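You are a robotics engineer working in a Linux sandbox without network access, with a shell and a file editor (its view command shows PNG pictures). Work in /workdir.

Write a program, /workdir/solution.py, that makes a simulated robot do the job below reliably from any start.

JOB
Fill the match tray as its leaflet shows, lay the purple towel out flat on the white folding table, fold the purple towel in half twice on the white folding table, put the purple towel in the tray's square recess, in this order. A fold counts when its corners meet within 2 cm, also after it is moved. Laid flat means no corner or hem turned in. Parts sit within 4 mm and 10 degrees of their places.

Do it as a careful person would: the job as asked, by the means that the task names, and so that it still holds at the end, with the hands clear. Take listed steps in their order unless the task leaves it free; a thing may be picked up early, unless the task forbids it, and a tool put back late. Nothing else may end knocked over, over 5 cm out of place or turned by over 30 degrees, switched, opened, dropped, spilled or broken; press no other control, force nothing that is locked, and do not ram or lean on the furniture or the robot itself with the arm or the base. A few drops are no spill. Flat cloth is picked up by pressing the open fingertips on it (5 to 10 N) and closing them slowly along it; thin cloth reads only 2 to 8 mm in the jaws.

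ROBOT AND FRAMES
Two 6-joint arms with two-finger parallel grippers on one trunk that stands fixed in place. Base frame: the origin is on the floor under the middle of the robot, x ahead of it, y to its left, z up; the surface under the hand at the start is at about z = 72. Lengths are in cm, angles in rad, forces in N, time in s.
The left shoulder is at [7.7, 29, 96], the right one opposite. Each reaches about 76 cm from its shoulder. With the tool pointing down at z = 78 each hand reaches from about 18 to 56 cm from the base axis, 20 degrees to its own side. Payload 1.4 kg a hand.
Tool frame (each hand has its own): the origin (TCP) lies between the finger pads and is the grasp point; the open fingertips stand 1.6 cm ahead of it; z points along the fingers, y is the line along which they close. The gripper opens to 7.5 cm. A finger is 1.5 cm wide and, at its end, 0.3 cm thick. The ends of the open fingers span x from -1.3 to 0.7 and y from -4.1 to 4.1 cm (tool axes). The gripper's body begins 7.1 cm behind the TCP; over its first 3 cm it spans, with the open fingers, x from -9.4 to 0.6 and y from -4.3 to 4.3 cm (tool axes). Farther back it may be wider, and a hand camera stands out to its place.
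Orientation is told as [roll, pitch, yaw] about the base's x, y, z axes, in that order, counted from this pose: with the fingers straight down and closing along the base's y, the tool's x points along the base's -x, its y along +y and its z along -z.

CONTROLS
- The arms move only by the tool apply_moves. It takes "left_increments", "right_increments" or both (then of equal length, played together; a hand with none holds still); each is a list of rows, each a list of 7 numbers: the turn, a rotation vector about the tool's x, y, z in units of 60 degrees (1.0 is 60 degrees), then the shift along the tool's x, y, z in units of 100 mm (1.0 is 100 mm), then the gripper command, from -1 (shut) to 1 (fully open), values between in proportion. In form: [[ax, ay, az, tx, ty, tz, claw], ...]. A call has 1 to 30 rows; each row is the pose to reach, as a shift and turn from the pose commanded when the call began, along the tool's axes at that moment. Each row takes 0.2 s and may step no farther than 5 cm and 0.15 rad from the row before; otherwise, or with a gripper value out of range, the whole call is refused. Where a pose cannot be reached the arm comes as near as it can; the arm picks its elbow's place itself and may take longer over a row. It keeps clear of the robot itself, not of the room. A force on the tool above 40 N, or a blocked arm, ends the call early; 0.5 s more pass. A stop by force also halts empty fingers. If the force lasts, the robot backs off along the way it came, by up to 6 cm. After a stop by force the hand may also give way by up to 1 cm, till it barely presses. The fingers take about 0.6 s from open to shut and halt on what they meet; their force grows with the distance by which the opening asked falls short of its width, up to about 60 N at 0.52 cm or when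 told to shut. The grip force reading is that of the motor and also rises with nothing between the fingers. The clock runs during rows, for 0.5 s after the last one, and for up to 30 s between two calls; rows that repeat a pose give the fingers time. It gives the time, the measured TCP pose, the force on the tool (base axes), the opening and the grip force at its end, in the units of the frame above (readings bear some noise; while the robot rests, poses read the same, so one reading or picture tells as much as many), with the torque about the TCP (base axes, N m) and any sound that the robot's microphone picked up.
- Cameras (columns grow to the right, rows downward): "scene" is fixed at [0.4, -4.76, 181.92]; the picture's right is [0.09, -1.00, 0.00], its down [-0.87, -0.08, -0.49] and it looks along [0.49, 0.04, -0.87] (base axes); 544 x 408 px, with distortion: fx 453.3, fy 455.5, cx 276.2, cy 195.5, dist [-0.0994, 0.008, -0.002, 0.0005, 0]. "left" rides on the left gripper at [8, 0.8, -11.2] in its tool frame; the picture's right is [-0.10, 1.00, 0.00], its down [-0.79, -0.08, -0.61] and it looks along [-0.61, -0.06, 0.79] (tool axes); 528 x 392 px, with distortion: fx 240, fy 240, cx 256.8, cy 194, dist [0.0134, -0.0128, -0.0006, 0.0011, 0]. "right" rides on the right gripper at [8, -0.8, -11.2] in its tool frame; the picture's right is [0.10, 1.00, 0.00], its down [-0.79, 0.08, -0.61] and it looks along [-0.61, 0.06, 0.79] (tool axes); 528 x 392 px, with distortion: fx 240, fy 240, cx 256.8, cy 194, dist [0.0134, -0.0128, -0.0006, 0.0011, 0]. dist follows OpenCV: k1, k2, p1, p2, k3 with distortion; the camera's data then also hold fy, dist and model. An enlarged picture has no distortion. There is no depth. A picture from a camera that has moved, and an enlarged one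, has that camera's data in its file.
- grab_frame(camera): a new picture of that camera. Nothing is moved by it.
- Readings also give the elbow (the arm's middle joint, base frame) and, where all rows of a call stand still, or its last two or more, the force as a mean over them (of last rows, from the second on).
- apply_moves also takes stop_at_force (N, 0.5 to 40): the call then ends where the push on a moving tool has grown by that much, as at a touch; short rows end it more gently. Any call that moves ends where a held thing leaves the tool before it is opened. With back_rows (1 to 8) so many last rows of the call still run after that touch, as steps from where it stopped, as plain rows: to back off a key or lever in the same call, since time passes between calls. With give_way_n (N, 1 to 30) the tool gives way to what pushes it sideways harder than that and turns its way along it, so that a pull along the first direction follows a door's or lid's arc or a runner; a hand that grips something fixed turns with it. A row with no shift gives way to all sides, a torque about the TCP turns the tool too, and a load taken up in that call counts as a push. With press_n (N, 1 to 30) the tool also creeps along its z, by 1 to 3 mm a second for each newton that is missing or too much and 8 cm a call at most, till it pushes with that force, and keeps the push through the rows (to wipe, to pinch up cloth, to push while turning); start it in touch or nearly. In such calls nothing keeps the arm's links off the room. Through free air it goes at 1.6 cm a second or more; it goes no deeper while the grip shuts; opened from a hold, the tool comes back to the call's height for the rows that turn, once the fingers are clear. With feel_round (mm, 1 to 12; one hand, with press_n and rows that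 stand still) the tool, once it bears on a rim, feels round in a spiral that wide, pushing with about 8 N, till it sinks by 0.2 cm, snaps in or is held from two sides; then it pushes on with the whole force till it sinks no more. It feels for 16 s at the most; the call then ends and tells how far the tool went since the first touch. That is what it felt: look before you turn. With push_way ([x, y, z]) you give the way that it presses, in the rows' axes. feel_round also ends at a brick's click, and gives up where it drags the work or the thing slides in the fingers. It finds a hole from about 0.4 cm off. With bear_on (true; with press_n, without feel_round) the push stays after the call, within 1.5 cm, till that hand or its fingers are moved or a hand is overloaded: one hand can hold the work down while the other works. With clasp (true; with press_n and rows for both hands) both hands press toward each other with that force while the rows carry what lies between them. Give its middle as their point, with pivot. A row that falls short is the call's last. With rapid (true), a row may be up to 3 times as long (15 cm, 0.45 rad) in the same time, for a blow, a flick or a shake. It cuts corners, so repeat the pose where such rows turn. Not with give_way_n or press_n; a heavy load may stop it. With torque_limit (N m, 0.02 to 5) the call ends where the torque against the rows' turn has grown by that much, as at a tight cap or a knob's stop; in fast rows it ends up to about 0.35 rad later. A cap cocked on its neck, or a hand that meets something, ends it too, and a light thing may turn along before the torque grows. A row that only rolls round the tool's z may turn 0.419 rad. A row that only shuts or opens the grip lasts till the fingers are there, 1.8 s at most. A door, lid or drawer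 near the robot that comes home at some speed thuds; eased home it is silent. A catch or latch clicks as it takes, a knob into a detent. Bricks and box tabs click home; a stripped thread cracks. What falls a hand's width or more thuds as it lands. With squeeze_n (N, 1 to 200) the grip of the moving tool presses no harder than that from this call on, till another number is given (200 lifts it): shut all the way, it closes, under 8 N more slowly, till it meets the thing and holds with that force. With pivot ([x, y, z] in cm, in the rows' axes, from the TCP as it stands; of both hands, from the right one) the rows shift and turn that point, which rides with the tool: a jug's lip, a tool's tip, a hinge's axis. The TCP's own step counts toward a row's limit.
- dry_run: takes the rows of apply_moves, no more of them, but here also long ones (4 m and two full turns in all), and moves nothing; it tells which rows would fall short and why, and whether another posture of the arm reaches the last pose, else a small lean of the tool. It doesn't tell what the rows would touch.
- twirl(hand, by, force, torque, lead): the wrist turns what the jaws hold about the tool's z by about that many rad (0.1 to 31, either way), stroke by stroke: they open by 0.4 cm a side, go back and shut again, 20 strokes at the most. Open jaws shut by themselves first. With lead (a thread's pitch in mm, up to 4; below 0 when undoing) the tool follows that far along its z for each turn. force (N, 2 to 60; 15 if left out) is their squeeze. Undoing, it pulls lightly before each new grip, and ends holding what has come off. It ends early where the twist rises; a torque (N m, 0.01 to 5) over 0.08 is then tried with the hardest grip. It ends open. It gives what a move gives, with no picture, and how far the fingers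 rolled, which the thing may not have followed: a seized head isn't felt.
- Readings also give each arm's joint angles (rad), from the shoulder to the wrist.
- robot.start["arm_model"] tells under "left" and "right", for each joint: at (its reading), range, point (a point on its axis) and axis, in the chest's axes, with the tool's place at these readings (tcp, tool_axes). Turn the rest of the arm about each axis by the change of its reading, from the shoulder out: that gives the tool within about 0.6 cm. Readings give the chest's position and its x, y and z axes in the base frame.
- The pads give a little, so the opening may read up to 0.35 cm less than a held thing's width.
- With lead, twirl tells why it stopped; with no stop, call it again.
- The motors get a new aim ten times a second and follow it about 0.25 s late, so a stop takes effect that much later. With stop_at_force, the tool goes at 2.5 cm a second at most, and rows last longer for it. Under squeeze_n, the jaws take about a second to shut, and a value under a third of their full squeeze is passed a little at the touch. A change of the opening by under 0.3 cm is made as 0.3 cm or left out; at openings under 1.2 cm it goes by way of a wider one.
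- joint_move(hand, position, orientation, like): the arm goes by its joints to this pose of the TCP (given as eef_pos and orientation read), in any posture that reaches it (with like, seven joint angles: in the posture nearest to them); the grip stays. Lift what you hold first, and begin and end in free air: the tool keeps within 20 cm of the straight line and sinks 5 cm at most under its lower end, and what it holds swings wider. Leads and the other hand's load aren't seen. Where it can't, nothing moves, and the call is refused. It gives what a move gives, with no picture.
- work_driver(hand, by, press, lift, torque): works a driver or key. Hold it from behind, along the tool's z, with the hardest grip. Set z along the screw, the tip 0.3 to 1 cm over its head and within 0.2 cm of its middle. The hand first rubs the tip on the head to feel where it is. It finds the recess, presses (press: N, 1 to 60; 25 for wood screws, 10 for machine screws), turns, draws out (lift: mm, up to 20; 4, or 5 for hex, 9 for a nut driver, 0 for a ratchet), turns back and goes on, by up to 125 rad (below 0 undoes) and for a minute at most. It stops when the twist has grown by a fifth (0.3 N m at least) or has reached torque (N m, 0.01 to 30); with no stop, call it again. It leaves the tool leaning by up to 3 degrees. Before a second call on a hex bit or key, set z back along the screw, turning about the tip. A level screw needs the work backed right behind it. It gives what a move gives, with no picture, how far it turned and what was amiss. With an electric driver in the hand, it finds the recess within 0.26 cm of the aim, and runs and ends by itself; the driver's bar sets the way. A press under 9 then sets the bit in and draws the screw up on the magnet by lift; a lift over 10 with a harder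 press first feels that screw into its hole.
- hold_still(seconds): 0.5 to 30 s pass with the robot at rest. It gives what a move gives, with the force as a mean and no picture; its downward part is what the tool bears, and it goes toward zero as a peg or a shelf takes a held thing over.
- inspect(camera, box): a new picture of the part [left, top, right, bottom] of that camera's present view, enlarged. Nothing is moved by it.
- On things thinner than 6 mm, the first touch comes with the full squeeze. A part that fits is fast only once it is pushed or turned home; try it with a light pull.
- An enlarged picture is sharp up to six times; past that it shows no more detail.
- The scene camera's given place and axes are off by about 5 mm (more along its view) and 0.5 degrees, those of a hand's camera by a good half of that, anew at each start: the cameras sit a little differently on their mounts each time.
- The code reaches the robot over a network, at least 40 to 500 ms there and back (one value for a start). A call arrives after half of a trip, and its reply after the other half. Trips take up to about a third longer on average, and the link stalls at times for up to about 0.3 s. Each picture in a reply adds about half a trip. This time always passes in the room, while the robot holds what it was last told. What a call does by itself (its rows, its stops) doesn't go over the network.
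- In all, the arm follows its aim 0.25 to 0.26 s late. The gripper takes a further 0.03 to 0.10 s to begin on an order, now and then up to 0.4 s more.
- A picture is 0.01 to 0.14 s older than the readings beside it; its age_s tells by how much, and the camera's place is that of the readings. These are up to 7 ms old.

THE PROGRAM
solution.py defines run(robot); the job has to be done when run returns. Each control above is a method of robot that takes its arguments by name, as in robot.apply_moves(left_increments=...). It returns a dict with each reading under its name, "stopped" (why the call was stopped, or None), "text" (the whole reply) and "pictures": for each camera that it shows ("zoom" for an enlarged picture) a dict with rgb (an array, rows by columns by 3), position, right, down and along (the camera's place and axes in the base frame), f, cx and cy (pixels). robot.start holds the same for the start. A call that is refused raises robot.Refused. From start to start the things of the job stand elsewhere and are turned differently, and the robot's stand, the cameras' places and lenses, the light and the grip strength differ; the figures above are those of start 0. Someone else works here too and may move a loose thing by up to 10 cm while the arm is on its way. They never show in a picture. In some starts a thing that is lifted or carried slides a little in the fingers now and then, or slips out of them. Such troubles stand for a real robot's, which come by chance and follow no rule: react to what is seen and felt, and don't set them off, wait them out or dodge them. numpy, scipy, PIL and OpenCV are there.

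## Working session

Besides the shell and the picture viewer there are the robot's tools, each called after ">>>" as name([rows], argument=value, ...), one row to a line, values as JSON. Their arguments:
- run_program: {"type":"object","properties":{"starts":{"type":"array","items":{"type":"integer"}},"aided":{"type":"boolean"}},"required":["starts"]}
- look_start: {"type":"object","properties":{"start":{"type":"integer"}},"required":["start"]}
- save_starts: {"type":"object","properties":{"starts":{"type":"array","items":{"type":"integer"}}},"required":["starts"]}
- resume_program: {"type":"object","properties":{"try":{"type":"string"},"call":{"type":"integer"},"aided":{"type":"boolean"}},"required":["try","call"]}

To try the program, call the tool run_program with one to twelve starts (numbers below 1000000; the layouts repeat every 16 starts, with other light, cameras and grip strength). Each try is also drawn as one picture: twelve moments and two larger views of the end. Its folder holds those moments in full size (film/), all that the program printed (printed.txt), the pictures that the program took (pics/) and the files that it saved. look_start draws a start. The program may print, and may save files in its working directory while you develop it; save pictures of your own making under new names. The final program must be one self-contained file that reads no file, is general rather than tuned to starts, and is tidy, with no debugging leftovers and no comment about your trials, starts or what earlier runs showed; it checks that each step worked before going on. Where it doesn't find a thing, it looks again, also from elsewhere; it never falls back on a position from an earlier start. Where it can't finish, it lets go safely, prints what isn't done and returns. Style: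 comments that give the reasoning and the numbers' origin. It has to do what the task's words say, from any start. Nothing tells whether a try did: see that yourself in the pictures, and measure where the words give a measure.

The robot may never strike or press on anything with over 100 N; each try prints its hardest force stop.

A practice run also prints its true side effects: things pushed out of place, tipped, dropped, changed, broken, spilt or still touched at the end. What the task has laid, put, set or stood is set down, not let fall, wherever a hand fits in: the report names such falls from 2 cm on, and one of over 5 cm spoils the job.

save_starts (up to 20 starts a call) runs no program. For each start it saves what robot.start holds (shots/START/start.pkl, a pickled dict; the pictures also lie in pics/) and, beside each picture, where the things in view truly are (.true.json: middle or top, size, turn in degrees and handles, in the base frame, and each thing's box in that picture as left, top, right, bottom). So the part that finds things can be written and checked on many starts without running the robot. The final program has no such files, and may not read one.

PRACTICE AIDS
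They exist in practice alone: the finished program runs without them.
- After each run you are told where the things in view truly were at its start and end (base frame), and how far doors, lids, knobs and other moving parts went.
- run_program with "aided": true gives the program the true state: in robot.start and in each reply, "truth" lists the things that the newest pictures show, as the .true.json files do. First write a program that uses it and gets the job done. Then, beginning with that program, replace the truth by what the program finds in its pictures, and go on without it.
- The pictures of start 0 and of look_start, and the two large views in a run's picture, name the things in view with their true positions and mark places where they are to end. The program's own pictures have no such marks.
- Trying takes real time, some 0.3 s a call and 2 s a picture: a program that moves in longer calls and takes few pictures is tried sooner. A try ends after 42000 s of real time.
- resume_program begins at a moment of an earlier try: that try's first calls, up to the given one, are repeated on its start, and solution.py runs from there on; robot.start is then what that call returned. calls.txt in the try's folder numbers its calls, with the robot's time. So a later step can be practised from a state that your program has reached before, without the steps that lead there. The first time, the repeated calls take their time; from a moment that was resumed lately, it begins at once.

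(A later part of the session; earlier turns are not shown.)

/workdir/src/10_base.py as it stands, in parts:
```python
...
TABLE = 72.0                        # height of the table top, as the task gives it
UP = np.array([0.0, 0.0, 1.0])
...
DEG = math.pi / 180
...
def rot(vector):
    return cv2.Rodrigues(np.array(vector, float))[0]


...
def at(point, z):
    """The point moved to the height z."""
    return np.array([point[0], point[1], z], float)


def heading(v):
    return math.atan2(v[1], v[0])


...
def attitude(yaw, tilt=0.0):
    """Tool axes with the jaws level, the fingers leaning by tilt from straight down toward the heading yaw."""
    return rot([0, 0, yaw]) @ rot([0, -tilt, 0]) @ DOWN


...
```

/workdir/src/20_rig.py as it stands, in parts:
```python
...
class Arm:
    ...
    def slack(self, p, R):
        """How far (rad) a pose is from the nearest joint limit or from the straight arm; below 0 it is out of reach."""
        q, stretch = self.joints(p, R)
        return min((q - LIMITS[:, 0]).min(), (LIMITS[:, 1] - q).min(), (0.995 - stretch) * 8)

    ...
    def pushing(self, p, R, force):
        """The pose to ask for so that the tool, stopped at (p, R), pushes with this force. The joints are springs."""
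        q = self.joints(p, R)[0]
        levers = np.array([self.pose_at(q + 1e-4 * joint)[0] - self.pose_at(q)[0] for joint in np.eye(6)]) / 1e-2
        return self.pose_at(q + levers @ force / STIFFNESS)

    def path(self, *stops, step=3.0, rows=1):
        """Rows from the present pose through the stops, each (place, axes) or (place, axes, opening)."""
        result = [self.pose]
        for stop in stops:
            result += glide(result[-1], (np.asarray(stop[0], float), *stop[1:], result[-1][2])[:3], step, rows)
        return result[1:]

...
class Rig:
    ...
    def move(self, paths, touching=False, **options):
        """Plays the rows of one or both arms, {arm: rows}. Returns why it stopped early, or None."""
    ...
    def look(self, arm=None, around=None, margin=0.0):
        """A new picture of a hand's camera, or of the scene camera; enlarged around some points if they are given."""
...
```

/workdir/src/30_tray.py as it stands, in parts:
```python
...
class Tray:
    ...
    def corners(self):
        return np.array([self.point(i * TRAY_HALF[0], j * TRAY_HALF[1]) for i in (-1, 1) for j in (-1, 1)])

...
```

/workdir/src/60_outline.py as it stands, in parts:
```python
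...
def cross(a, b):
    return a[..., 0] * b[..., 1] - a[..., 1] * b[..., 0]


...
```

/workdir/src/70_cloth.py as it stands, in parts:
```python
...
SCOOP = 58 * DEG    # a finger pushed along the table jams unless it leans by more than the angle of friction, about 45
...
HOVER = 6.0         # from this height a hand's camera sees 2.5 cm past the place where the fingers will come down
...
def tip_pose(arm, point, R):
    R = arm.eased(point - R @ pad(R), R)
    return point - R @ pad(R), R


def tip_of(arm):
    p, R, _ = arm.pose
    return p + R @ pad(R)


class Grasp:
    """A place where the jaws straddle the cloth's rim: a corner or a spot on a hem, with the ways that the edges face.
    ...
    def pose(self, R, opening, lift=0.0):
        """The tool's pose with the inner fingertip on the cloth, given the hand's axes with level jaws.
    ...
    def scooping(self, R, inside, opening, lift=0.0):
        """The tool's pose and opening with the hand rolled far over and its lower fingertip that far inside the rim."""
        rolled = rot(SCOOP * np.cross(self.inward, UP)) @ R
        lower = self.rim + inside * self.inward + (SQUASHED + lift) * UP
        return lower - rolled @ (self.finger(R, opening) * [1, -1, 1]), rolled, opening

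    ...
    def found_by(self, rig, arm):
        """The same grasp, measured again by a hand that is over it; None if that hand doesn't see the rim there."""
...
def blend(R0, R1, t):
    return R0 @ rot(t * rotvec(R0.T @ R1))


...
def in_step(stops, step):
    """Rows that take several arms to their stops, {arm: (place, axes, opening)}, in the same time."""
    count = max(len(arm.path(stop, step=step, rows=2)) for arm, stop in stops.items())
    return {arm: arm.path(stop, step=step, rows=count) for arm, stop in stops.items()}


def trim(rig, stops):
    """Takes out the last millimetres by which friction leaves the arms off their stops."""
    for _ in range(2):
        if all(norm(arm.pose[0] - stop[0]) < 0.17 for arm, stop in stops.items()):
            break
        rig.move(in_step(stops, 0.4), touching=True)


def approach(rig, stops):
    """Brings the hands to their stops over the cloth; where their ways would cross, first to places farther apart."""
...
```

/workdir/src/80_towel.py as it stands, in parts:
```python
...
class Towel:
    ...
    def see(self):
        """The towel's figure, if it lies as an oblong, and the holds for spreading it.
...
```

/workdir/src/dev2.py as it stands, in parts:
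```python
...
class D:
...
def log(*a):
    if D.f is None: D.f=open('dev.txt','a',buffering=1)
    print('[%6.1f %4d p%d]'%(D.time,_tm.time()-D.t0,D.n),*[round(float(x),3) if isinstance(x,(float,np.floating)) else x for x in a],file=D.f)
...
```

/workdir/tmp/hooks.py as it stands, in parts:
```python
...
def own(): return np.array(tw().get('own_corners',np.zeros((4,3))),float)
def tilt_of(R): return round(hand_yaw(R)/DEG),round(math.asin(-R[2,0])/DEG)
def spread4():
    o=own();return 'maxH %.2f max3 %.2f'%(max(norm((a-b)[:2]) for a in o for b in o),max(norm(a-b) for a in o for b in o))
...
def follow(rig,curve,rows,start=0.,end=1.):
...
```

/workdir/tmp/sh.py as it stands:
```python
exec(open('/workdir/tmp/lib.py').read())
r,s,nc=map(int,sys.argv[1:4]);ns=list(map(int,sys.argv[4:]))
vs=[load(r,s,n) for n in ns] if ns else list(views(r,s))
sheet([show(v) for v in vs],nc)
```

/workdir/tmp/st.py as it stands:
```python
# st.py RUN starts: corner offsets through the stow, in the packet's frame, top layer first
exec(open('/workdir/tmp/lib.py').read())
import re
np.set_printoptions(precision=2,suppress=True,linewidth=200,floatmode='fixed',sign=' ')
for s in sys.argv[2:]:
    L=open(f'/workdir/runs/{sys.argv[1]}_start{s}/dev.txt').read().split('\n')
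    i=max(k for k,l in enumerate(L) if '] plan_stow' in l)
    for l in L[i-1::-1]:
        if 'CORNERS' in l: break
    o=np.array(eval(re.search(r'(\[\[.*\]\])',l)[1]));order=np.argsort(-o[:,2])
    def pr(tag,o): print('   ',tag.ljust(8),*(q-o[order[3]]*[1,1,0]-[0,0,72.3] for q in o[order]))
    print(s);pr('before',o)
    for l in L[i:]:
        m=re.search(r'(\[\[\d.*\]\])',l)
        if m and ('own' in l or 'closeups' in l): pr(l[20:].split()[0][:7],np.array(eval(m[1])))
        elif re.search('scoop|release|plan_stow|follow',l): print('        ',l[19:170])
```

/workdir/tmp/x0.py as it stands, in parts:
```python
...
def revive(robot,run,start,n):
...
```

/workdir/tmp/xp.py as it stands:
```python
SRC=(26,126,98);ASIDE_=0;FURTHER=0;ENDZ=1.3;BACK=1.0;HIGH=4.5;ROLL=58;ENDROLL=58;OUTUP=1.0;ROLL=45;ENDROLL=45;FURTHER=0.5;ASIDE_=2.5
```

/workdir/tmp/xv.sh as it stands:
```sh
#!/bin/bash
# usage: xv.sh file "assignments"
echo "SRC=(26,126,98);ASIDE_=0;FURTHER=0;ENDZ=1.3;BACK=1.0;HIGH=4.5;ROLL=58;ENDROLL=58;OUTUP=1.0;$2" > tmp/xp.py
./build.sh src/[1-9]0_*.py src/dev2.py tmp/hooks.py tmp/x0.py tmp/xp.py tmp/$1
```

View /workdir/tmp/a.png

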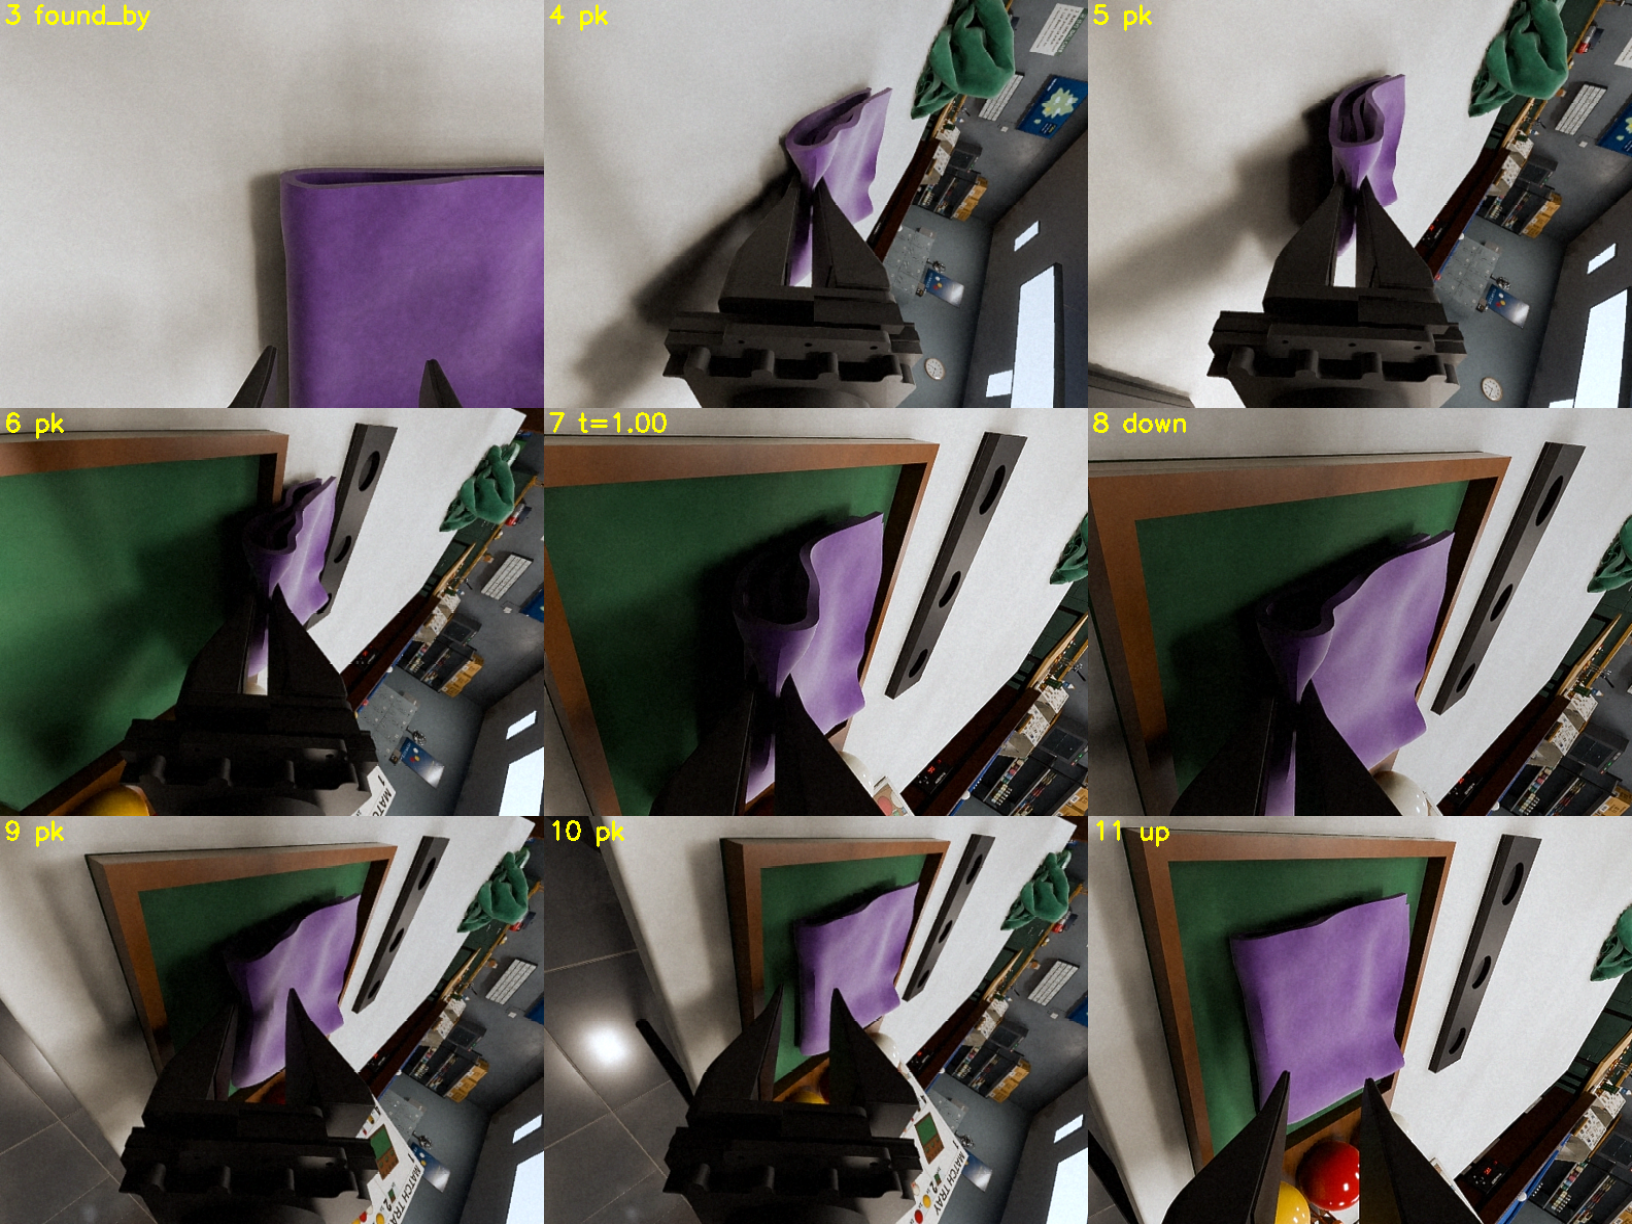

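```bash
cd /workdir && cat > tmp/x7.py <<'E'

def pk(label,arm=None,pic=False):
    if pic: D.tag=label;D.rig.look(arm,[own().mean(0),tip_of(arm)],4);D.tag=''
    else: D.rig.look(arm)
    o=own()[ORDER];log('RES',label.ljust(10),*(np.round(q-o[3]*[1,1,0]-[0,0,72.3],1) for q in o[:3]),'A',o[3],spread4(),*(['tip',tip_of(arm),'F',arm.force,'gap',arm.gap] if arm else []))
SHOTS=False
def experiment(robot):
    global ORDER
    w=revive(robot,*SRC);w.folds=2;rig=w.rig;arm=rig.arms['left']
    fig,_=w.see();ORDER=np.argsort(-own()[:,2]);pk('start')
    g=Grasp(fig.corners[-1,1],[fig.left,-fig.ahead],4,ASIDE_)
    R=max((attitude(heading(fig.ahead),t*DEG) for t in (0,6,12,18)),key=lambda R:min(0.3,arm.slack(*g.scooping(R,2.2,1.1)[:2])))
    log('tilt',tilt_of(R),arm.slack(*g.scooping(R,2.2,1.1)[:2]))
    approach(rig,{arm:(*g.pose(R,4.0,HOVER),4.0)})
    g=g.found_by(rig,arm)
    rig.move({arm:arm.path(*(g.scooping(R,-1.2,4.0,lift) for lift in (3.5,0.6)),step=1.6)})
    p,rolled,_=g.scooping(R,-1.2,4.0)
    rig.move({arm:[(*arm.pushing(p,rolled,-force*UP),4.0) for force in (0,1.5,3)]},touching=True)
    touch=np.clip(arm.pose[0][2]-p[2],-0.4,0.4);pk('touch',arm,True)
    def go(rows): rig.move({arm:[(*arm.pushing(p,axes,-1.5*UP),op) for p,axes,op in rows]},True,squeeze_n=200)
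    go([g.scooping(R,i,4.0,touch) for i in np.linspace(-1.2,2.8-4*math.cos(SCOOP),6)]);pk('in .7',arm,True)
    rows=[(*g.scooping(R,2.8-max(op,1.1)*math.cos(SCOOP),max(op,1.1),touch)[:2],op) for op in (*np.linspace(4.0,1.6,8)[1:],0,0,0)]
    go(rows[:4]);pk('half',arm,True)
    go(rows[4:]);pk('shut',arm,True)
    o,R0=tip_of(arm),arm.pose[1]
    R1=rot(ROLL*DEG*np.cross(g.inward,UP))@R
    follow(rig,lambda t:{arm:(o-14*t*g.inward+4*min(1,t*4)*UP,blend(R0,R1,t))},14);pk('dragged',arm,True)
    follow(rig,lambda t:{arm:(o-(14+2*t)*g.inward+(4-3.6*t)*UP,R1)},8);pk('down',arm,True)
    p,R,_=arm.pose;way=math.copysign(1,R[:,1]@g.inward)*R[:,1]
    rig.move({arm:[(p+(op-arm.gap)/2*way,R,op) for op in (1.5,2.0,2.5,3.0,3.0)]},touching=True);pk('open',arm,True)
    p=p+(3-.9)/2*way
    rig.move({arm:arm.path((p-4.0*g.inward+OUTUP*UP,R,3.0),step=.6)},touching=True);pk('out',arm,True)
    print('ok')
E
tmp/xv.sh x7.py "ROLL=50;ASIDE_=2.5;OUTUP=0.3"
```

```text
(no output)
```

>>> resume_program(try="026_start126", call=370, aided=true)

```text
start 126: the program ran to its end; ended at 635 s after 27 calls; force stops 0; side effects: shirt is still touched; picture: runs/031_start126/film.png
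truly, at the start (base frame, cm): red match ball middle [25.8, -6.2, 75.8], turned -91.0 degrees; yellow match ball middle [31.8, 10.3, 75.1], turned 172.0 degrees; white match ball middle [41.8, -6.6, 75.8], turned -91.0 degrees; blue match chalk middle [36.6, 1.8, 73.3], turned 53.0 degrees; green match chalk middle [28.7, -13.5, 73.3], turned -35.0 degrees; sand shot timer middle [51.8, -15.1, 74.5], turned 147.0 degrees; capped tip pick middle [41.8, 6.4, 74.1], turned -138.0 degrees; round tip shaper middle [22.9, -15.4, 73.5], turned -80.0 degrees; purple towel middle [59.9, -3.4, 73.9], its own corners [[53.7, -4.0, 72.3], [58.5, -11.6, 72.3], [62.0, -11.4, 72.9], [65.7, 10.0, 72.8]], 39% lying open; white folding table top [54.0, 30.0, 72.0], turned -90.0 degrees; tray's square recess top [33.0, -29.9, 72.4], turned -90.0 degrees; black ball rest middle [33.8, -6.4, 72.6], turned -91.0 degrees; wooden match tray middle [39.5, -29.9, 72.9], turned -90.0 degrees
truly, at the end (base frame, cm): red match ball middle [46.3, -29.9, 75.9], turned 150.0 degrees; yellow match ball middle [46.3, -36.9, 75.9], turned 52.0 degrees; white match ball middle [46.3, -22.9, 75.9], turned -106.0 degrees; blue match chalk middle [53.3, -21.4, 73.7], turned 0.0 degrees; green match chalk middle [53.3, -25.8, 73.7], turned 0.0 degrees; sand shot timer middle [53.4, -30.1, 74.9], turned 89.0 degrees; capped tip pick middle [53.3, -34.1, 74.5], turned 114.0 degrees; round tip shaper middle [53.2, -38.3, 73.9], turned 115.0 degrees; purple towel middle [36.8, 34.8, 73.3], its own corners [[31.3, 41.5, 74.0], [32.1, 42.7, 73.0], [32.6, 41.7, 72.8], [31.4, 41.2, 72.3]], 28% lying open; white folding table top [54.0, 30.0, 72.0], turned -90.0 degrees; tray's square recess top [33.0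, -29.9, 72.4], turned -90.0 degrees; green t-shirt middle [36.9, 62.0, 75.5], its own corners (two of the hem, then the upper outer ends) [[28.8, 62.5, 72.2], [36.4, 64.3, 72.1], [38.5, 52.2, 72.1], [30.8, 69.3, 72.3]], the middle of its top edge [46.1, 56.7, 72.2], 17% lying open; wooden match tray middle [39.5, -29.9, 72.9], turned -90.0 degrees
ok
```

```bash
cd /workdir; grep -h -A8 -E "Traceback" $(ls -d runs/*/ | tail -1)dev.txt; grep -E "RES|tilt" $(ls -d runs/*/ | tail -1)dev.txt;  python3 tmp/sh.py 31 126 3 3 4 5 6 7 8 9 10 11
```

```text
[ 609.6   24 p3] RES start      [-0.4 -0.6  1.8] [0.4 0.8 0.8] [1.  0.1 0.5] A [30.  27.1 72.3] maxH 1.61 max3 2.03
[ 609.6   24 p3] tilt (-9, 0) 0.463
[ 619.1   51 p5] RES touch      [-0.4 -0.6  1.8] [0.4 0.8 0.8] [1.  0.1 0.5] A [30.  27.1 72.3] maxH 1.61 max3 2.03 tip [32.66 27.24 74.14] F [-0.1 -0.5  4.9] gap 3.95
[ 621.1   59 p6] RES in .7      [-0.4 -0.5  1.8] [0.4 0.9 0.8] [1.  0.2 0.5] A [30.  27.  72.3] maxH 1.61 max3 2.03 tip [32.76 25.87 74.21] F [1.5 3.1 2.6] gap 3.95
[ 622.7   73 p7] RES half       [-0.4 -0.4  1.8] [0.4 1.  0.8] [0.9 0.3 0.5] A [29.7 26.5 72.3] maxH 1.61 max3 1.97 tip [32.38 25.27 73.63] F [0.  1.3 3. ] gap 2.66
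[ 625.1  107 p8] RES shut       [-0.6 -0.4  2. ] [-0.1  0.5  1.9] [ 0.5 -0.1  1.1] A [29.9 26.1 72.7] maxH 1.14 max3 1.75 tip [32.18 24.62 73.3 ] F [0.28 1.33 3.2 ] gap 0.84
[ 628.7  148 p9] RES dragged    [-0.6 -0.9  6.1] [0.1 0.5 5.7] [ 0.7 -0.1  4.8] A [31.9 39.9 76.3] maxH 1.57 max3 2.36 tip [34.42 38.36 77.3 ] F [-2.3 -1.5 -0.2] gap 0.73
[ 631.1  174 p10] RES down       [-0.2 -0.2  2.4] [0.5 1.  2.2] [1.2 0.3 1.1] A [31.7 41.4 72.3] maxH 1.49 max3 2.47 tip [34.63 40.28 73.88] F [ 0.8 -0.4  0.6] gap 0.73
[ 632.8  193 p11] RES open       [-0.1  0.   2.4] [0.8 1.3 1.9] [1.2 0.4 1.3] A [31.4 41.3 72.3] maxH 1.58 max3 2.44 tip [34.54 39.69 74.52] F [ 2.1  1.7 -1.1] gap 3.01
[ 635.1  228 p12] RES out        [-0.1  0.3  1.7] [0.7 1.5 0.7] [1.2 0.5 0.5] A [31.4 41.2 72.3] maxH 1.66 max3 1.80 tip [35.06 43.69 74.96] F [ 1.5  1.5 -1.1] gap 3.01
```

View /workdir/tmp/a.png

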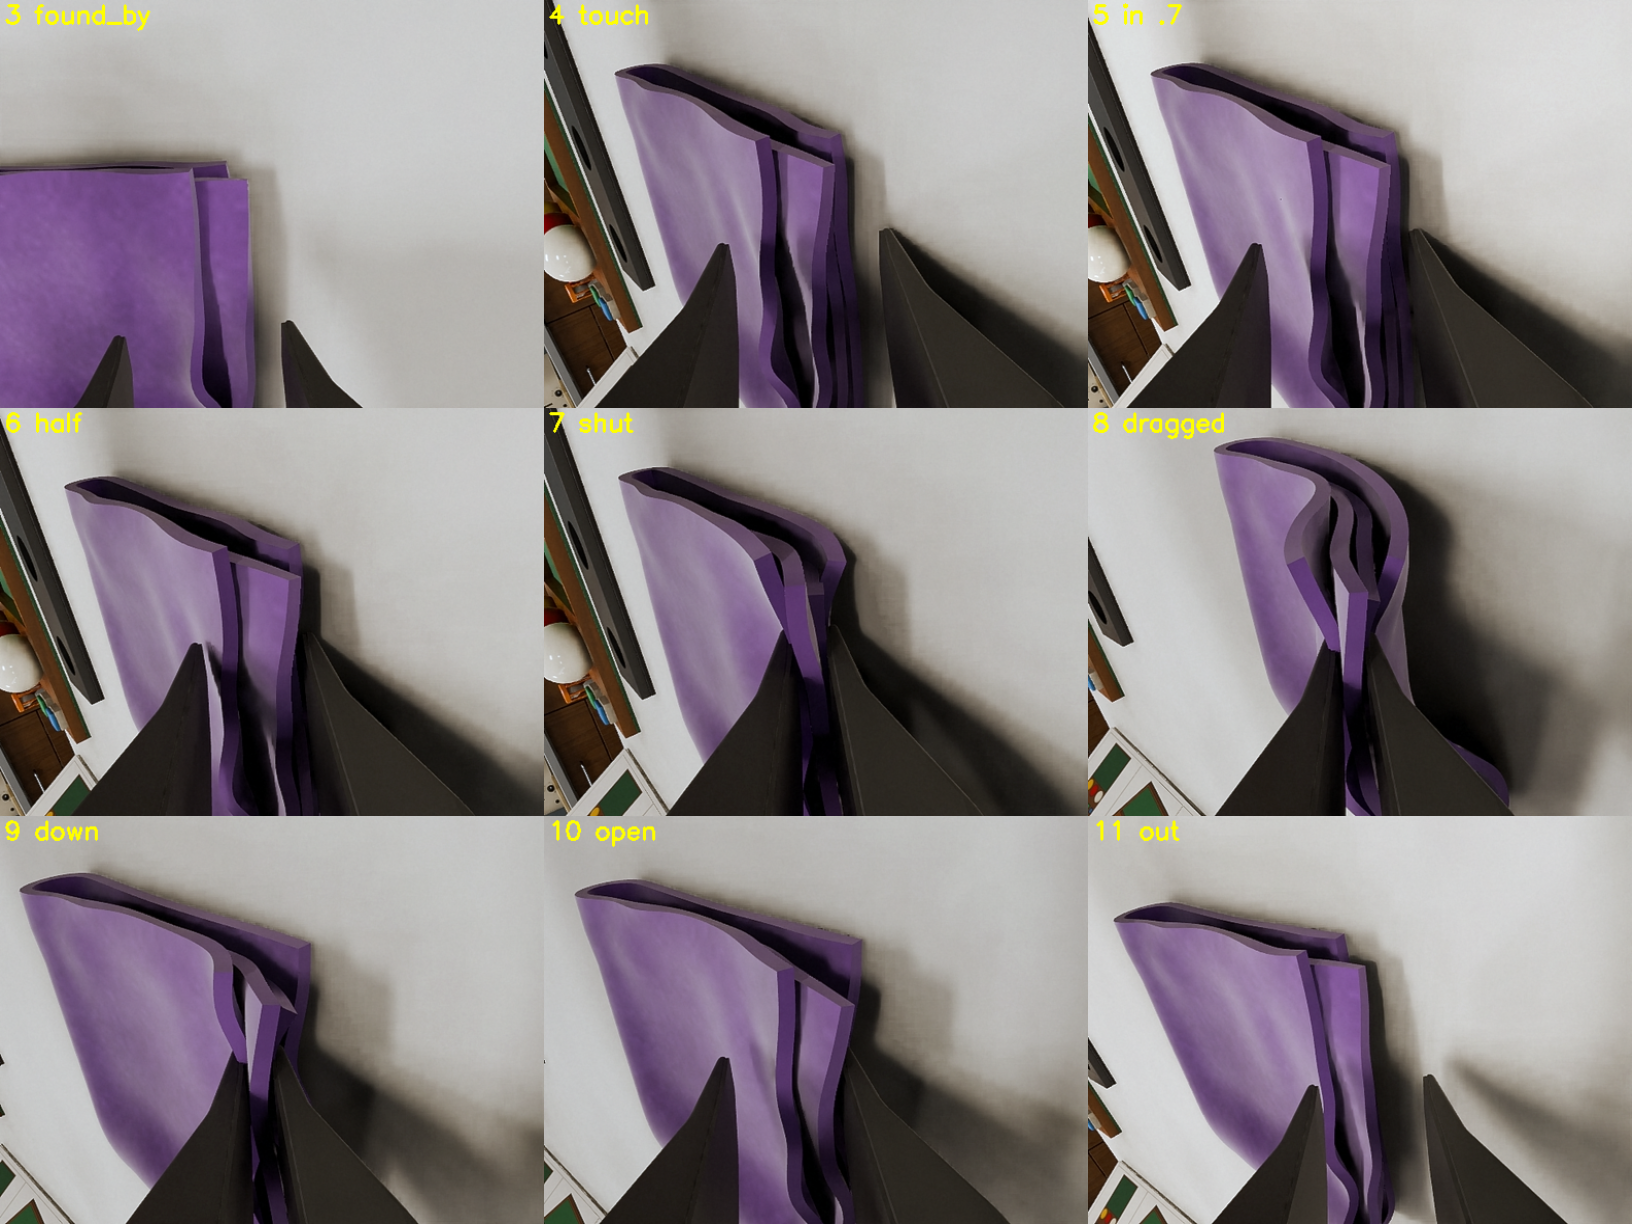

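```bash
cd /workdir && cat tmp/fo.py; python3 tmp/fo.py 026 112 113 115 116 117 118 119 121 123 124 125 126; python3 tmp/st.py 026 112 113 115 116 117 118 119 121 123 124 125 126
```

```text
# fo.py RUN starts: corner offsets after each fold / stow, in the towel's axes (ahead,left), relative to the bottom near-right corner
import sys,re,numpy as np
np.set_printoptions(precision=1,suppress=True,linewidth=200,floatmode='fixed',sign=' ')
for s in sys.argv[2:]:
    L=open(f'/workdir/runs/{sys.argv[1]}_start{s}/dev.txt').read().split('\n');last=None;n=0;pend=False
    for i,l in enumerate(L):
        if '] fold True' in l: pend=True;n+=1
        if 'TRUE open' in l or 'CORNERS' in l:
            o=np.array(eval(re.search(r'(\[\[.*\]\])',l)[1]));op=float(l.split('open')[1].split()[0])
            if op>0.93:
                m=o.mean(0);e=[o[1]-o[0],o[2]-o[1]];a=max([k*x for x in e for k in(1,-1)],key=lambda x:x[0]);a=a/np.linalg.norm(a);lf=np.cross([0,0,1],a);A=np.array([a,lf,[0,0,1]])
                idx={(i,j):int((o@(i*a+j*lf)).argmax()) for i in(1,-1) for j in(1,-1)};order=[idx[-1,-1],idx[1,-1],idx[1,1],idx[-1,1]];n=0;o0=o
            elif pend or 'CORNERS' in l:
                p=(o[order]-[0,0,72.3])@A.T
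                if n==1: print(s,'fold1 R',p[1]-p[0],'L',p[2]-p[3],'moved',((o-o0)[order]@A.T)[[0,3],:2].ravel())
                else: print(s,'  fold2' if pend else '  later',*(q-p[0]*[1,1,0] for q in p),'max %.2f'%max(np.hypot(*(x-y)[:2]) for x in p for y in p))
            pend=False
112   later [ 0.0  0.0  0.0] [25.0 -4.4  0.1] [ 18.7  19.4   0.0] [  6.4  24.9   0.1] max 34.65
115 fold1 R [ 0.2  0.5  2.2] L [ 0.3 -0.1  0.6] moved [ 0.6 -0.2  0.4 -0.1]
115 fold1 R [ 0.2  0.5  2.2] L [ 0.3 -0.1  0.6] moved [ 0.6 -0.2  0.4 -0.1]
115 fold1 R [ 0.1  0.6  0.6] L [ 0.6  0.4  1.4] moved [-0.3  0.2  0.8  0.5]
115 fold1 R [ 0.1  0.6  0.6] L [ 0.6  0.4  1.4] moved [-0.3  0.2  0.8  0.5]
115   fold2 [ 0.0  0.0  2.3] [ 0.8  1.2  1.4] [ 0.2  0.2  0.9] [-0.2 -0.1  0.0] max 1.70
115   later [ 0.0  0.0  2.3] [ 0.8  1.2  1.4] [ 0.2  0.2  0.9] [-0.2 -0.1  0.0] max 1.70
115   later [ 0.0  0.0  2.6] [ 0.5  1.8  1.8] [ 0.2  1.4  1.3] [-0.1  1.0  0.4] max 1.88
115   later [ 0.0  0.0  2.6] [ 0.5  1.8  1.8] [ 0.2  1.4  1.3] [-0.1  1.0  0.4] max 1.88
115   later [ 0.0  0.0  2.6] [ 0.5  1.8  1.8] [ 0.2  1.4  1.3] [-0.1  1.0  0.4] max 1.88
116 fold1 R [-1.0  0.8  1.2] L [ 0.2  0.0  0.6] moved [ 0.7 -0.1  0.0 -0.2]
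116 fold1 R [-1.0  0.8  1.2] L [ 0.2  0.0  0.6] moved [ 0.7 -0.1  0.0 -0.2]
116   fold2 [ 0.0  0.0  1.9] [-0.6  1.1  1.0] [-0.5  0.7  0.5] [-0.5  0.5  0.0] max 1.29
116   later [ 0.0  0.0  1.9] [-0.6  1.1  1.0] [-0.5  0.7  0.5] [-0.5  0.5  0.0] max 1.29
116   later [ 0.0  0.0  2.3] [ 0.1  1.9  1.5] [ 0.2  1.6  0.9] [ 0.1  1.4  0.4] max 1.92
116   later [ 0.0  0.0  2.3] [ 0.1  1.9  1.5] [ 0.2  1.6  0.9] [ 0.1  1.4  0.4] max 1.92
116   later [ 0.0  0.0  2.3] [ 0.1  1.9  1.5] [ 0.2  1.6  0.9] [ 0.1  1.4  0.4] max 1.92
117 fold1 R [-0.4  0.4  0.8] L [ 0.1  0.1  1.0] moved [ 0.2  0.1  0.2  0.1]
117 fold1 R [-0.4  0.4  0.8] L [ 0.1  0.1  1.0] moved [ 0.2  0.1  0.2  0.1]
118 fold1 R [-0.9  1.1  0.3] L [ 0.1  0.3  1.5] moved [ 1.1 -0.2  0.5 -0.1]
118 fold1 R [-0.9  1.1  0.3] L [ 0.1  0.3  1.5] moved [ 1.1 -0.2  0.5 -0.1]
118   fold2 [ 0.0  0.0  2.4] [-0.6  0.6  1.7] [-0.3  0.6  1.0] [-0.4  0.3  0.0] max 0.86
118   later [ 0.0  0.0  0.7] [-0.1  1.0  0.0] [-10.3 -15.4   0.8] [-10.0 -16.2   0.0] max 19.83
119 fold1 R [-0.5  0.7  1.0] L [ 0.3  0.5  0.6] moved [ 0.4 -0.4  0.5  0.2]
119 fold1 R [-0.5  0.7  1.0] L [ 0.3  0.5  0.6] moved [ 0.4 -0.4  0.5  0.2]
121 fold1 R [ 0.6  0.8  2.0] L [ 0.8  0.2  0.8] moved [ 0.6 -0.3  0.3  0.1]
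121 fold1 R [ 0.6  0.8  2.0] L [ 0.8  0.2  0.8] moved [ 0.6 -0.3  0.3  0.1]
121 fold1 R [-0.7  1.5  0.4] L [ 0.7  0.6  0.7] moved [ 0.5 -0.2 -0.5 -0.3]
121 fold1 R [-0.7  1.5  0.4] L [ 0.7  0.6  0.7] moved [ 0.5 -0.2 -0.5 -0.3]
121   fold2 [ 0.0  0.0  1.7] [ 0.2  0.9  1.1] [ 0.5  1.2  0.5] [-0.2  0.5  0.0] max 1.31
121   later [ 0.0  0.0  1.7] [ 0.2  0.9  1.1] [ 0.5  1.2  0.5] [-0.2  0.5  0.0] max 1.31
121   later [ 0.0  0.0  1.9] [ 0.6  1.9  1.5] [ 0.9  2.0  0.9] [ 0.3  1.3  0.4] max 2.17
121   later [ 0.0  0.0  1.9] [ 0.6  1.9  1.5] [ 0.9  2.0  0.9] [ 0.3  1.3  0.4] max 2.17
121   later [ 0.0  0.0  1.9] [ 0.6  1.9  1.5] [ 0.9  2.0  0.9] [ 0.3  1.3  0.4] max 2.17
123 fold1 R [-1.1  1.0  1.0] L [ 0.1  0.3  0.7] moved [ 1.0 -0.3  0.6 -0.0]
123 fold1 R [-1.1  1.0  1.0] L [ 0.1  0.3  0.7] moved [ 1.0 -0.3  0.6 -0.0]
123 fold1 R [-1.3  1.2  1.4] L [ 0.3  0.2  0.6] moved [ 0.5 -0.2  0.7 -0.1]
123 fold1 R [-1.3  1.2  1.4] L [ 0.3  0.2  0.6] moved [ 0.5 -0.2  0.7 -0.1]
124 fold1 R [-0.5  0.5  0.4] L [ 0.2 -0.2  1.0] moved [ 0.3 -0.0  0.4 -0.1]
124 fold1 R [-0.5  0.5  0.4] L [ 0.2 -0.2  1.0] moved [ 0.3 -0.0  0.4 -0.1]
124   fold2 [ 0.0  0.0  2.4] [-0.2  1.1  1.8] [-0.0  1.2  0.7] [-0.3  1.3  0.1] max 1.33
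124   later [ 0.0  0.0  2.4] [-0.2  1.1  1.8] [-0.0  1.2  0.7] [-0.3  1.3  0.1] max 1.33
124   later [ 0.0  0.0  2.7] [ 0.3  1.6  2.1] [ 0.7  2.1  1.2] [ 0.3  1.9  0.5] max 2.19
124   later [ 0.0  0.0  2.7] [ 0.3  1.6  2.1] [ 0.7  2.1  1.2] [ 0.3  1.9  0.5] max 2.19
124   later [ 0.0  0.0  2.7] [ 0.3  1.6  2.1] [ 0.7  2.1  1.2] [ 0.3  1.9  0.5] max 2.19
125 fold1 R [-0.4  0.5  1.0] L [ 0.4  0.2  0.5] moved [ 0.7 -0.3 -0.3 -0.2]
125 fold1 R [-0.4  0.5  1.0] L [ 0.4  0.2  0.5] moved [ 0.7 -0.3 -0.3 -0.2]
125 fold1 R [ 0.2  0.3  1.2] L [ 0.2 -0.6  0.6] moved [ 0.3 -0.3  0.5  0.1]
125 fold1 R [ 0.2  0.3  1.2] L [ 0.2 -0.6  0.6] moved [ 0.3 -0.3  0.5  0.1]
125   fold2 [ 0.0  0.0  1.7] [ 0.8  1.6  1.0] [ 1.0  0.9  0.5] [ 0.8  1.2  0.0] max 1.81
125   later [ 0.0  0.0  1.7] [ 0.8  1.6  1.0] [ 1.0  0.9  0.5] [ 0.8  1.2  0.0] max 1.81
125   later [ 0.0  0.0  1.7] [ 0.9  1.7  1.0] [ 1.1  1.0  0.6] [ 0.9  1.2  0.0] max 1.94
125   later [ 0.0  0.0  1.9] [ 1.0  2.9  1.5] [ 1.3  2.6  1.0] [ 0.9  2.9  0.4] max 3.04
125   later [ 0.0  0.0  1.9] [ 1.0  2.9  1.5] [ 1.3  2.6  1.0] [ 0.9  2.9  0.4] max 3.04
125   later [ 0.0  0.0  1.9] [ 1.0  2.9  1.5] [ 1.3  2.6  1.0] [ 0.9  2.9  0.4] max 3.04
126 fold1 R [ 0.4  0.4  1.4] L [ 0.9  0.4  0.7] moved [ 0.6  0.2  1.3  0.2]
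126 fold1 R [ 0.4  0.4  1.4] L [ 0.9  0.4  0.7] moved [ 0.6  0.2  1.3  0.2]
126   fold2 [ 0.0  0.0  1.8] [ 0.7  1.4  0.8] [ 1.4  0.8  0.5] [ 0.4  0.6  0.0] max 1.62
126   later [ 0.0  0.0  1.8] [ 0.7  1.4  0.8] [ 1.4  0.8  0.5] [ 0.4  0.6  0.0] max 1.62
126   later [ 0.0  0.0  2.2] [ 1.0  2.3  1.4] [ 1.6  2.2  0.9] [ 0.9  2.1  0.4] max 2.71
126   later [ 0.0  0.0  2.2] [ 1.0  2.3  1.4] [ 1.6  2.2  0.9] [ 0.9  2.1  0.4] max 2.71
126   later [ 0.0  0.0  2.2] [ 1.0  2.3  1.4] [ 1.6  2.2  0.9] [ 0.9  2.1  0.4] max 2.71Traceback (most recent call last):
  File "/workdir/tmp/st.py", line 7, in <module>
    i=max(k for k,l in enumerate(L) if '] plan_stow' in l)
ValueError: max() iterable argument is empty
```

```bash
cd /workdir && sed -i 's/2\.8-4\*math/DEEP-4*math/; s/R,2\.8-max/R,DEEP-max/; s/o-14\*t/o-9*t/; s/(14+2\*t)/(9+2*t)/; s/p-4\.0\*g/p-(DEEP+1)*g/; s/math.cos(SCOOP),6)/math.cos(SCOOP),9)/' tmp/x7.py && tmp/xv.sh x7.py "ROLL=50;ASIDE_=2.5;OUTUP=0.3;DEEP=4.6"
```

```text
(no output)
```

>>> resume_program(try="026_start126", call=370, aided=true)

```text
start 126: the program ran to its end; ended at 636 s after 27 calls; force stops 0; side effects: none; picture: runs/032_start126/film.png
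truly, at the start (base frame, cm): red match ball middle [25.8, -6.2, 75.8], turned -91.0 degrees; yellow match ball middle [31.8, 10.3, 75.1], turned 172.0 degrees; white match ball middle [41.8, -6.6, 75.8], turned -91.0 degrees; blue match chalk middle [36.6, 1.8, 73.3], turned 53.0 degrees; green match chalk middle [28.7, -13.5, 73.3], turned -35.0 degrees; sand shot timer middle [51.8, -15.1, 74.5], turned 147.0 degrees; capped tip pick middle [41.8, 6.4, 74.1], turned -138.0 degrees; round tip shaper middle [22.9, -15.4, 73.5], turned -80.0 degrees; purple towel middle [59.9, -3.4, 73.9], its own corners [[53.7, -4.0, 72.3], [58.5, -11.6, 72.3], [62.0, -11.4, 72.9], [65.7, 10.0, 72.8]], 39% lying open; white folding table top [54.0, 30.0, 72.0], turned -90.0 degrees; tray's square recess top [33.0, -29.9, 72.4], turned -90.0 degrees; black ball rest middle [33.8, -6.4, 72.6], turned -91.0 degrees; wooden match tray middle [39.5, -29.9, 72.9], turned -90.0 degrees
truly, at the end (base frame, cm): red match ball middle [46.3, -29.9, 75.9], turned 150.0 degrees; yellow match ball middle [46.3, -36.9, 75.9], turned 52.0 degrees; white match ball middle [46.3, -22.9, 75.9], turned -106.0 degrees; blue match chalk middle [53.3, -21.4, 73.7], turned 0.0 degrees; green match chalk middle [53.3, -25.8, 73.7], turned 0.0 degrees; sand shot timer middle [53.4, -30.1, 74.9], turned 89.0 degrees; capped tip pick middle [53.3, -34.1, 74.5], turned 114.0 degrees; round tip shaper middle [53.2, -38.3, 73.9], turned 115.0 degrees; purple towel middle [36.1, 28.7, 73.3], its own corners [[29.8, 34.7, 74.0], [30.5, 35.9, 72.9], [31.2, 35.2, 72.7], [30.3, 34.3, 72.3]], 28% lying open; white folding table top [54.0, 30.0, 72.0], turned -90.0 degrees; tray's square recess top [33.0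, -29.9, 72.4], turned -90.0 degrees; green t-shirt middle [36.9, 62.0, 75.5], its own corners (two of the hem, then the upper outer ends) [[28.8, 62.5, 72.2], [36.4, 64.3, 72.1], [38.5, 52.2, 72.1], [30.8, 69.3, 72.3]], the middle of its top edge [46.1, 56.7, 72.2], 17% lying open; wooden match tray middle [39.5, -29.9, 72.9], turned -90.0 degrees
ok
```

```bash
cd /workdir; grep -h -A8 -E "Traceback" $(ls -d runs/*/ | tail -1)dev.txt; grep -E "RES|tilt" $(ls -d runs/*/ | tail -1)dev.txt;  python3 tmp/sh.py 32 126 3 5 6 7 8 9 11
```

```text
[ 609.6   23 p3] RES start      [-0.4 -0.6  1.8] [0.4 0.8 0.8] [1.  0.1 0.5] A [30.  27.1 72.3] maxH 1.61 max3 2.03
[ 609.6   23 p3] tilt (-9, 0) 0.463
[ 619.1   49 p5] RES touch      [-0.4 -0.6  1.8] [0.4 0.8 0.8] [1.  0.1 0.5] A [30.  27.1 72.3] maxH 1.61 max3 2.03 tip [32.65 27.25 74.15] F [1.  1.1 3.7] gap 3.95
[ 621.6   63 p6] RES in .7      [-0.8 -0.4  1.7] [0.  1.  0.7] [0.7 0.3 0.5] A [30.2 26.3 72.3] maxH 1.66 max3 2.04 tip [32.61 24.42 74.18] F [0.9 3.2 2.3] gap 3.99
[ 623.2   78 p7] RES half       [-0.8 -0.5  1.7] [-0.1  1.   0.7] [0.7 0.5 0.5] A [29.3 24.7 72.3] maxH 1.80 max3 2.17 tip [31.97 23.52 73.57] F [-0.2  1.   2.7] gap 2.55
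[ 625.2   98 p8] RES shut       [-0.8 -0.5  2.3] [-0.5  0.7  1.8] [0.3 0.2 1.1] A [29.6 24.3 72.3] maxH 1.30 max3 2.49 tip [31.86 22.93 73.23] F [0.05 1.49 3.59] gap 0.84
[ 628.7  134 p9] RES dragged    [-0.8 -1.   6. ] [-0.3  0.8  5.4] [0.6 0.3 4.6] A [30.8 33.1 75.8] maxH 1.91 max3 2.81 tip [33.27 31.78 77.02] F [-0.2 -2.1  0. ] gap 0.73
[ 631.1  159 p10] RES down       [-0.5  0.   2.6] [-0.1  1.4  2.1] [0.7 0.7 1.1] A [30.8 34.5 72.3] maxH 1.46 max3 2.65 tip [33.45 33.71 73.73] F [-1.3 -1.2  1. ] gap 0.73
[ 632.8  173 p11] RES open       [-0.4  0.2  2. ] [0.3 1.6 1.3] [1.  0.8 1. ] A [30.3 34.4 72.3] maxH 1.63 max3 2.08 tip [33.44 33.16 74.25] F [ 0.5  0.8 -0.1] gap 3.01
[ 635.6  186 p12] RES out        [-0.5  0.4  1.7] [0.2 1.6 0.6] [0.9 0.9 0.4] A [30.3 34.3 72.3] maxH 1.61 max3 1.97 tip [34.29 38.73 74.77] F [-1.9 -2.4  0.1] gap 3.01
```

View /workdir/tmp/a.png

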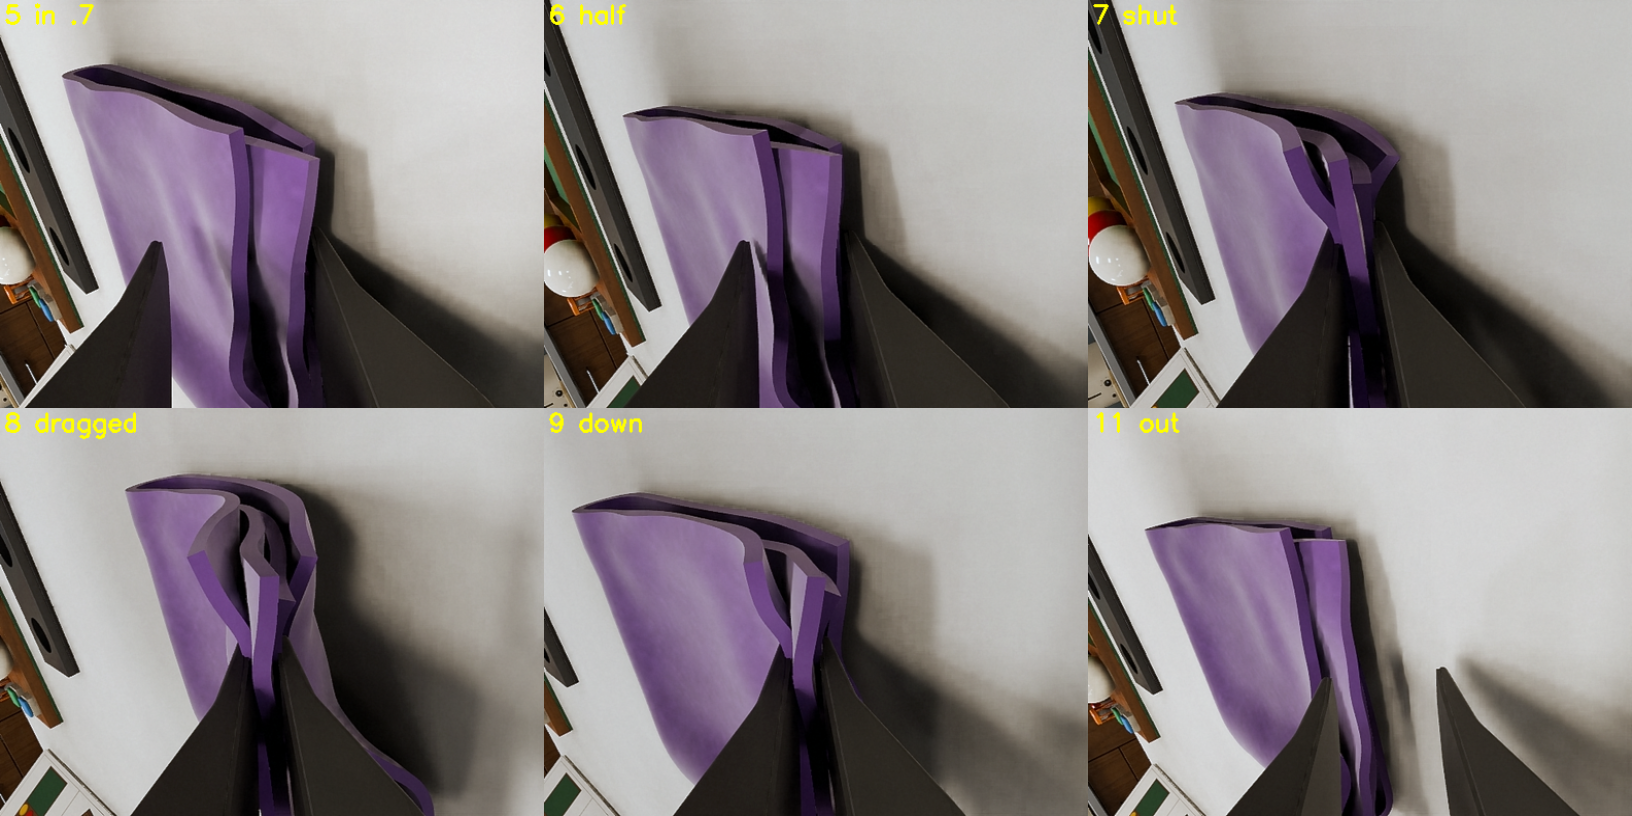

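```bash
cd /workdir && cat > tmp/mc.py <<'E'
import numpy as np,itertools
r=np.random.default_rng(0);N=40000;n=lambda s,k=2:r.normal(size=(N,k))*s
q=n(1,1)
R0=np.array([-.38,.74])+q*[.5,-.27]+n([.3,.22]);L0=np.array([.37,.16])+n([.27,.3]);f=n([.25,.2]);e0=n(.37);s1,s2,s3=n(.15),n(.15),n(.25)
def mx(v1,v2,e):
    P=[-v1/2,v1/2,e-v2/2,e+v2/2];return np.max([np.hypot(*(a-b).T) for a,b in itertools.combinations(P,2)],0)
for name,d1,d2,de in ('corner',(0,0),(0,.3),(0,-.3)),('near',(.1,.2),(0,.4),(.15,.6)),('centre',(.25,.55),(0,.25),(.35,.75)):
  best=[]
  for d,a,ax,b in itertools.product((0,.15,.3,.45,.6),(-.3,0,.2,.4,.6,.8),(0,.15,.3),(0,-.15,-.3)):
    R=R0+[-d+b,d];L=L0+[d+b,d];v1=R*[1,-1]+[.5,1.87]+f;e=e0+[.05-ax,.14-a]
    m1=np.maximum(np.hypot(*R.T),np.hypot(*L.T));m2=mx(v1,L,e);m3=mx(v1+d1+s1,L+d2+s2,e+de+s3)
    best.append((np.mean(np.max([m1,m2,m3],0)>2),d,a,ax,b,(m1>2).mean(),(m2>2).mean(),(m3>2).mean(),np.median(m3)))
  print(name);print(np.round(sorted(best)[:3],3));print(np.round(sorted(best,key=lambda b:b[7])[:1],3))
E
python3 tmp/mc.py
```

```text
corner
[[ 0.144  0.     0.     0.    -0.15   0.038  0.056  0.101  1.464]
 [ 0.145  0.     0.     0.15  -0.15   0.038  0.056  0.102  1.467]
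 [ 0.146  0.15   0.     0.     0.     0.053  0.04   0.09   1.443]]
[[ 0.212  0.3   -0.3    0.15  -0.15   0.137  0.05   0.075  1.442]]
near
[[ 0.229  0.15   0.6    0.15  -0.15   0.074  0.065  0.14   1.559]
 [ 0.231  0.15   0.6    0.15   0.     0.053  0.078  0.157  1.575]
 [ 0.232  0.     0.6    0.15  -0.15   0.038  0.086  0.177  1.611]]
[[ 0.316  0.3    0.8    0.15  -0.3    0.181  0.109  0.112  1.54 ]]
centre
[[ 0.382  0.15   0.8    0.3   -0.15   0.074  0.13   0.276  1.755]
 [ 0.385  0.15   0.8    0.15  -0.15   0.074  0.116  0.285  1.767]
 [ 0.388  0.3    0.8    0.3    0.     0.101  0.151  0.238  1.704]]
[[ 0.581  0.6    0.8    0.3   -0.3    0.413  0.185  0.182  1.673]]
```

```bash
cd /workdir && cat > tmp/x8.py <<'E'

def pk(label,arm=None,pic=False):
    if pic: D.tag=label;D.rig.look(arm,[own().mean(0),tip_of(arm)],4);D.tag=''
    else: D.rig.look(arm)
    o=own()[ORDER];log('RES',label.ljust(14),*(np.round(q-o[3]*[1,1,0]-[0,0,72.3],1) for q in o[:3]),'A',o[3],spread4(),*(['tip',tip_of(arm),'F',arm.force] if arm else []))
SHOTS=False
def experiment(robot):
    global ORDER
    w=revive(robot,*SRC);w.folds=2;rig=w.rig;arm=rig.arms['left']
    fig,_=w.see();ORDER=np.argsort(-own()[:,2]);pk('start')
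    R=attitude(heading(fig.ahead),0)
    def spot(): return at(own()[ORDER[0]]+2*fig.ahead-2*fig.left,TABLE)
    approach(rig,{arm:(*tip_pose(arm,spot()+6*UP,R),0.)})
    for z,step in NUDGES:
        p=spot();step=step[0]*fig.ahead+step[1]*fig.left
        mv=lambda q,s=.5:rig.move(in_step({arm:(*tip_pose(arm,q,R),0.)},s),touching=True)
        mv(p+3.5*UP,1.5);trim(rig,{arm:(*tip_pose(arm,p+3.5*UP,R),0.)});mv(p+z*UP);pk('pressed %.1f'%z,arm)
        mv(p+z*UP+step,.25);pk('drag',arm,True)
        mv(at(tip_of(arm),TABLE+4));pk('up',arm)
    print('ok')
E
tmp/xv.sh x8.py "NUDGES=[(1.7,(0,1.5)),(1.2,(0,1.5)),(1.2,(1.2,0)),(.7,(0,1.5)),(1.2,(0,-1.5)),(1.2,(-1.2,0))]"
```

```text
(no output)
```

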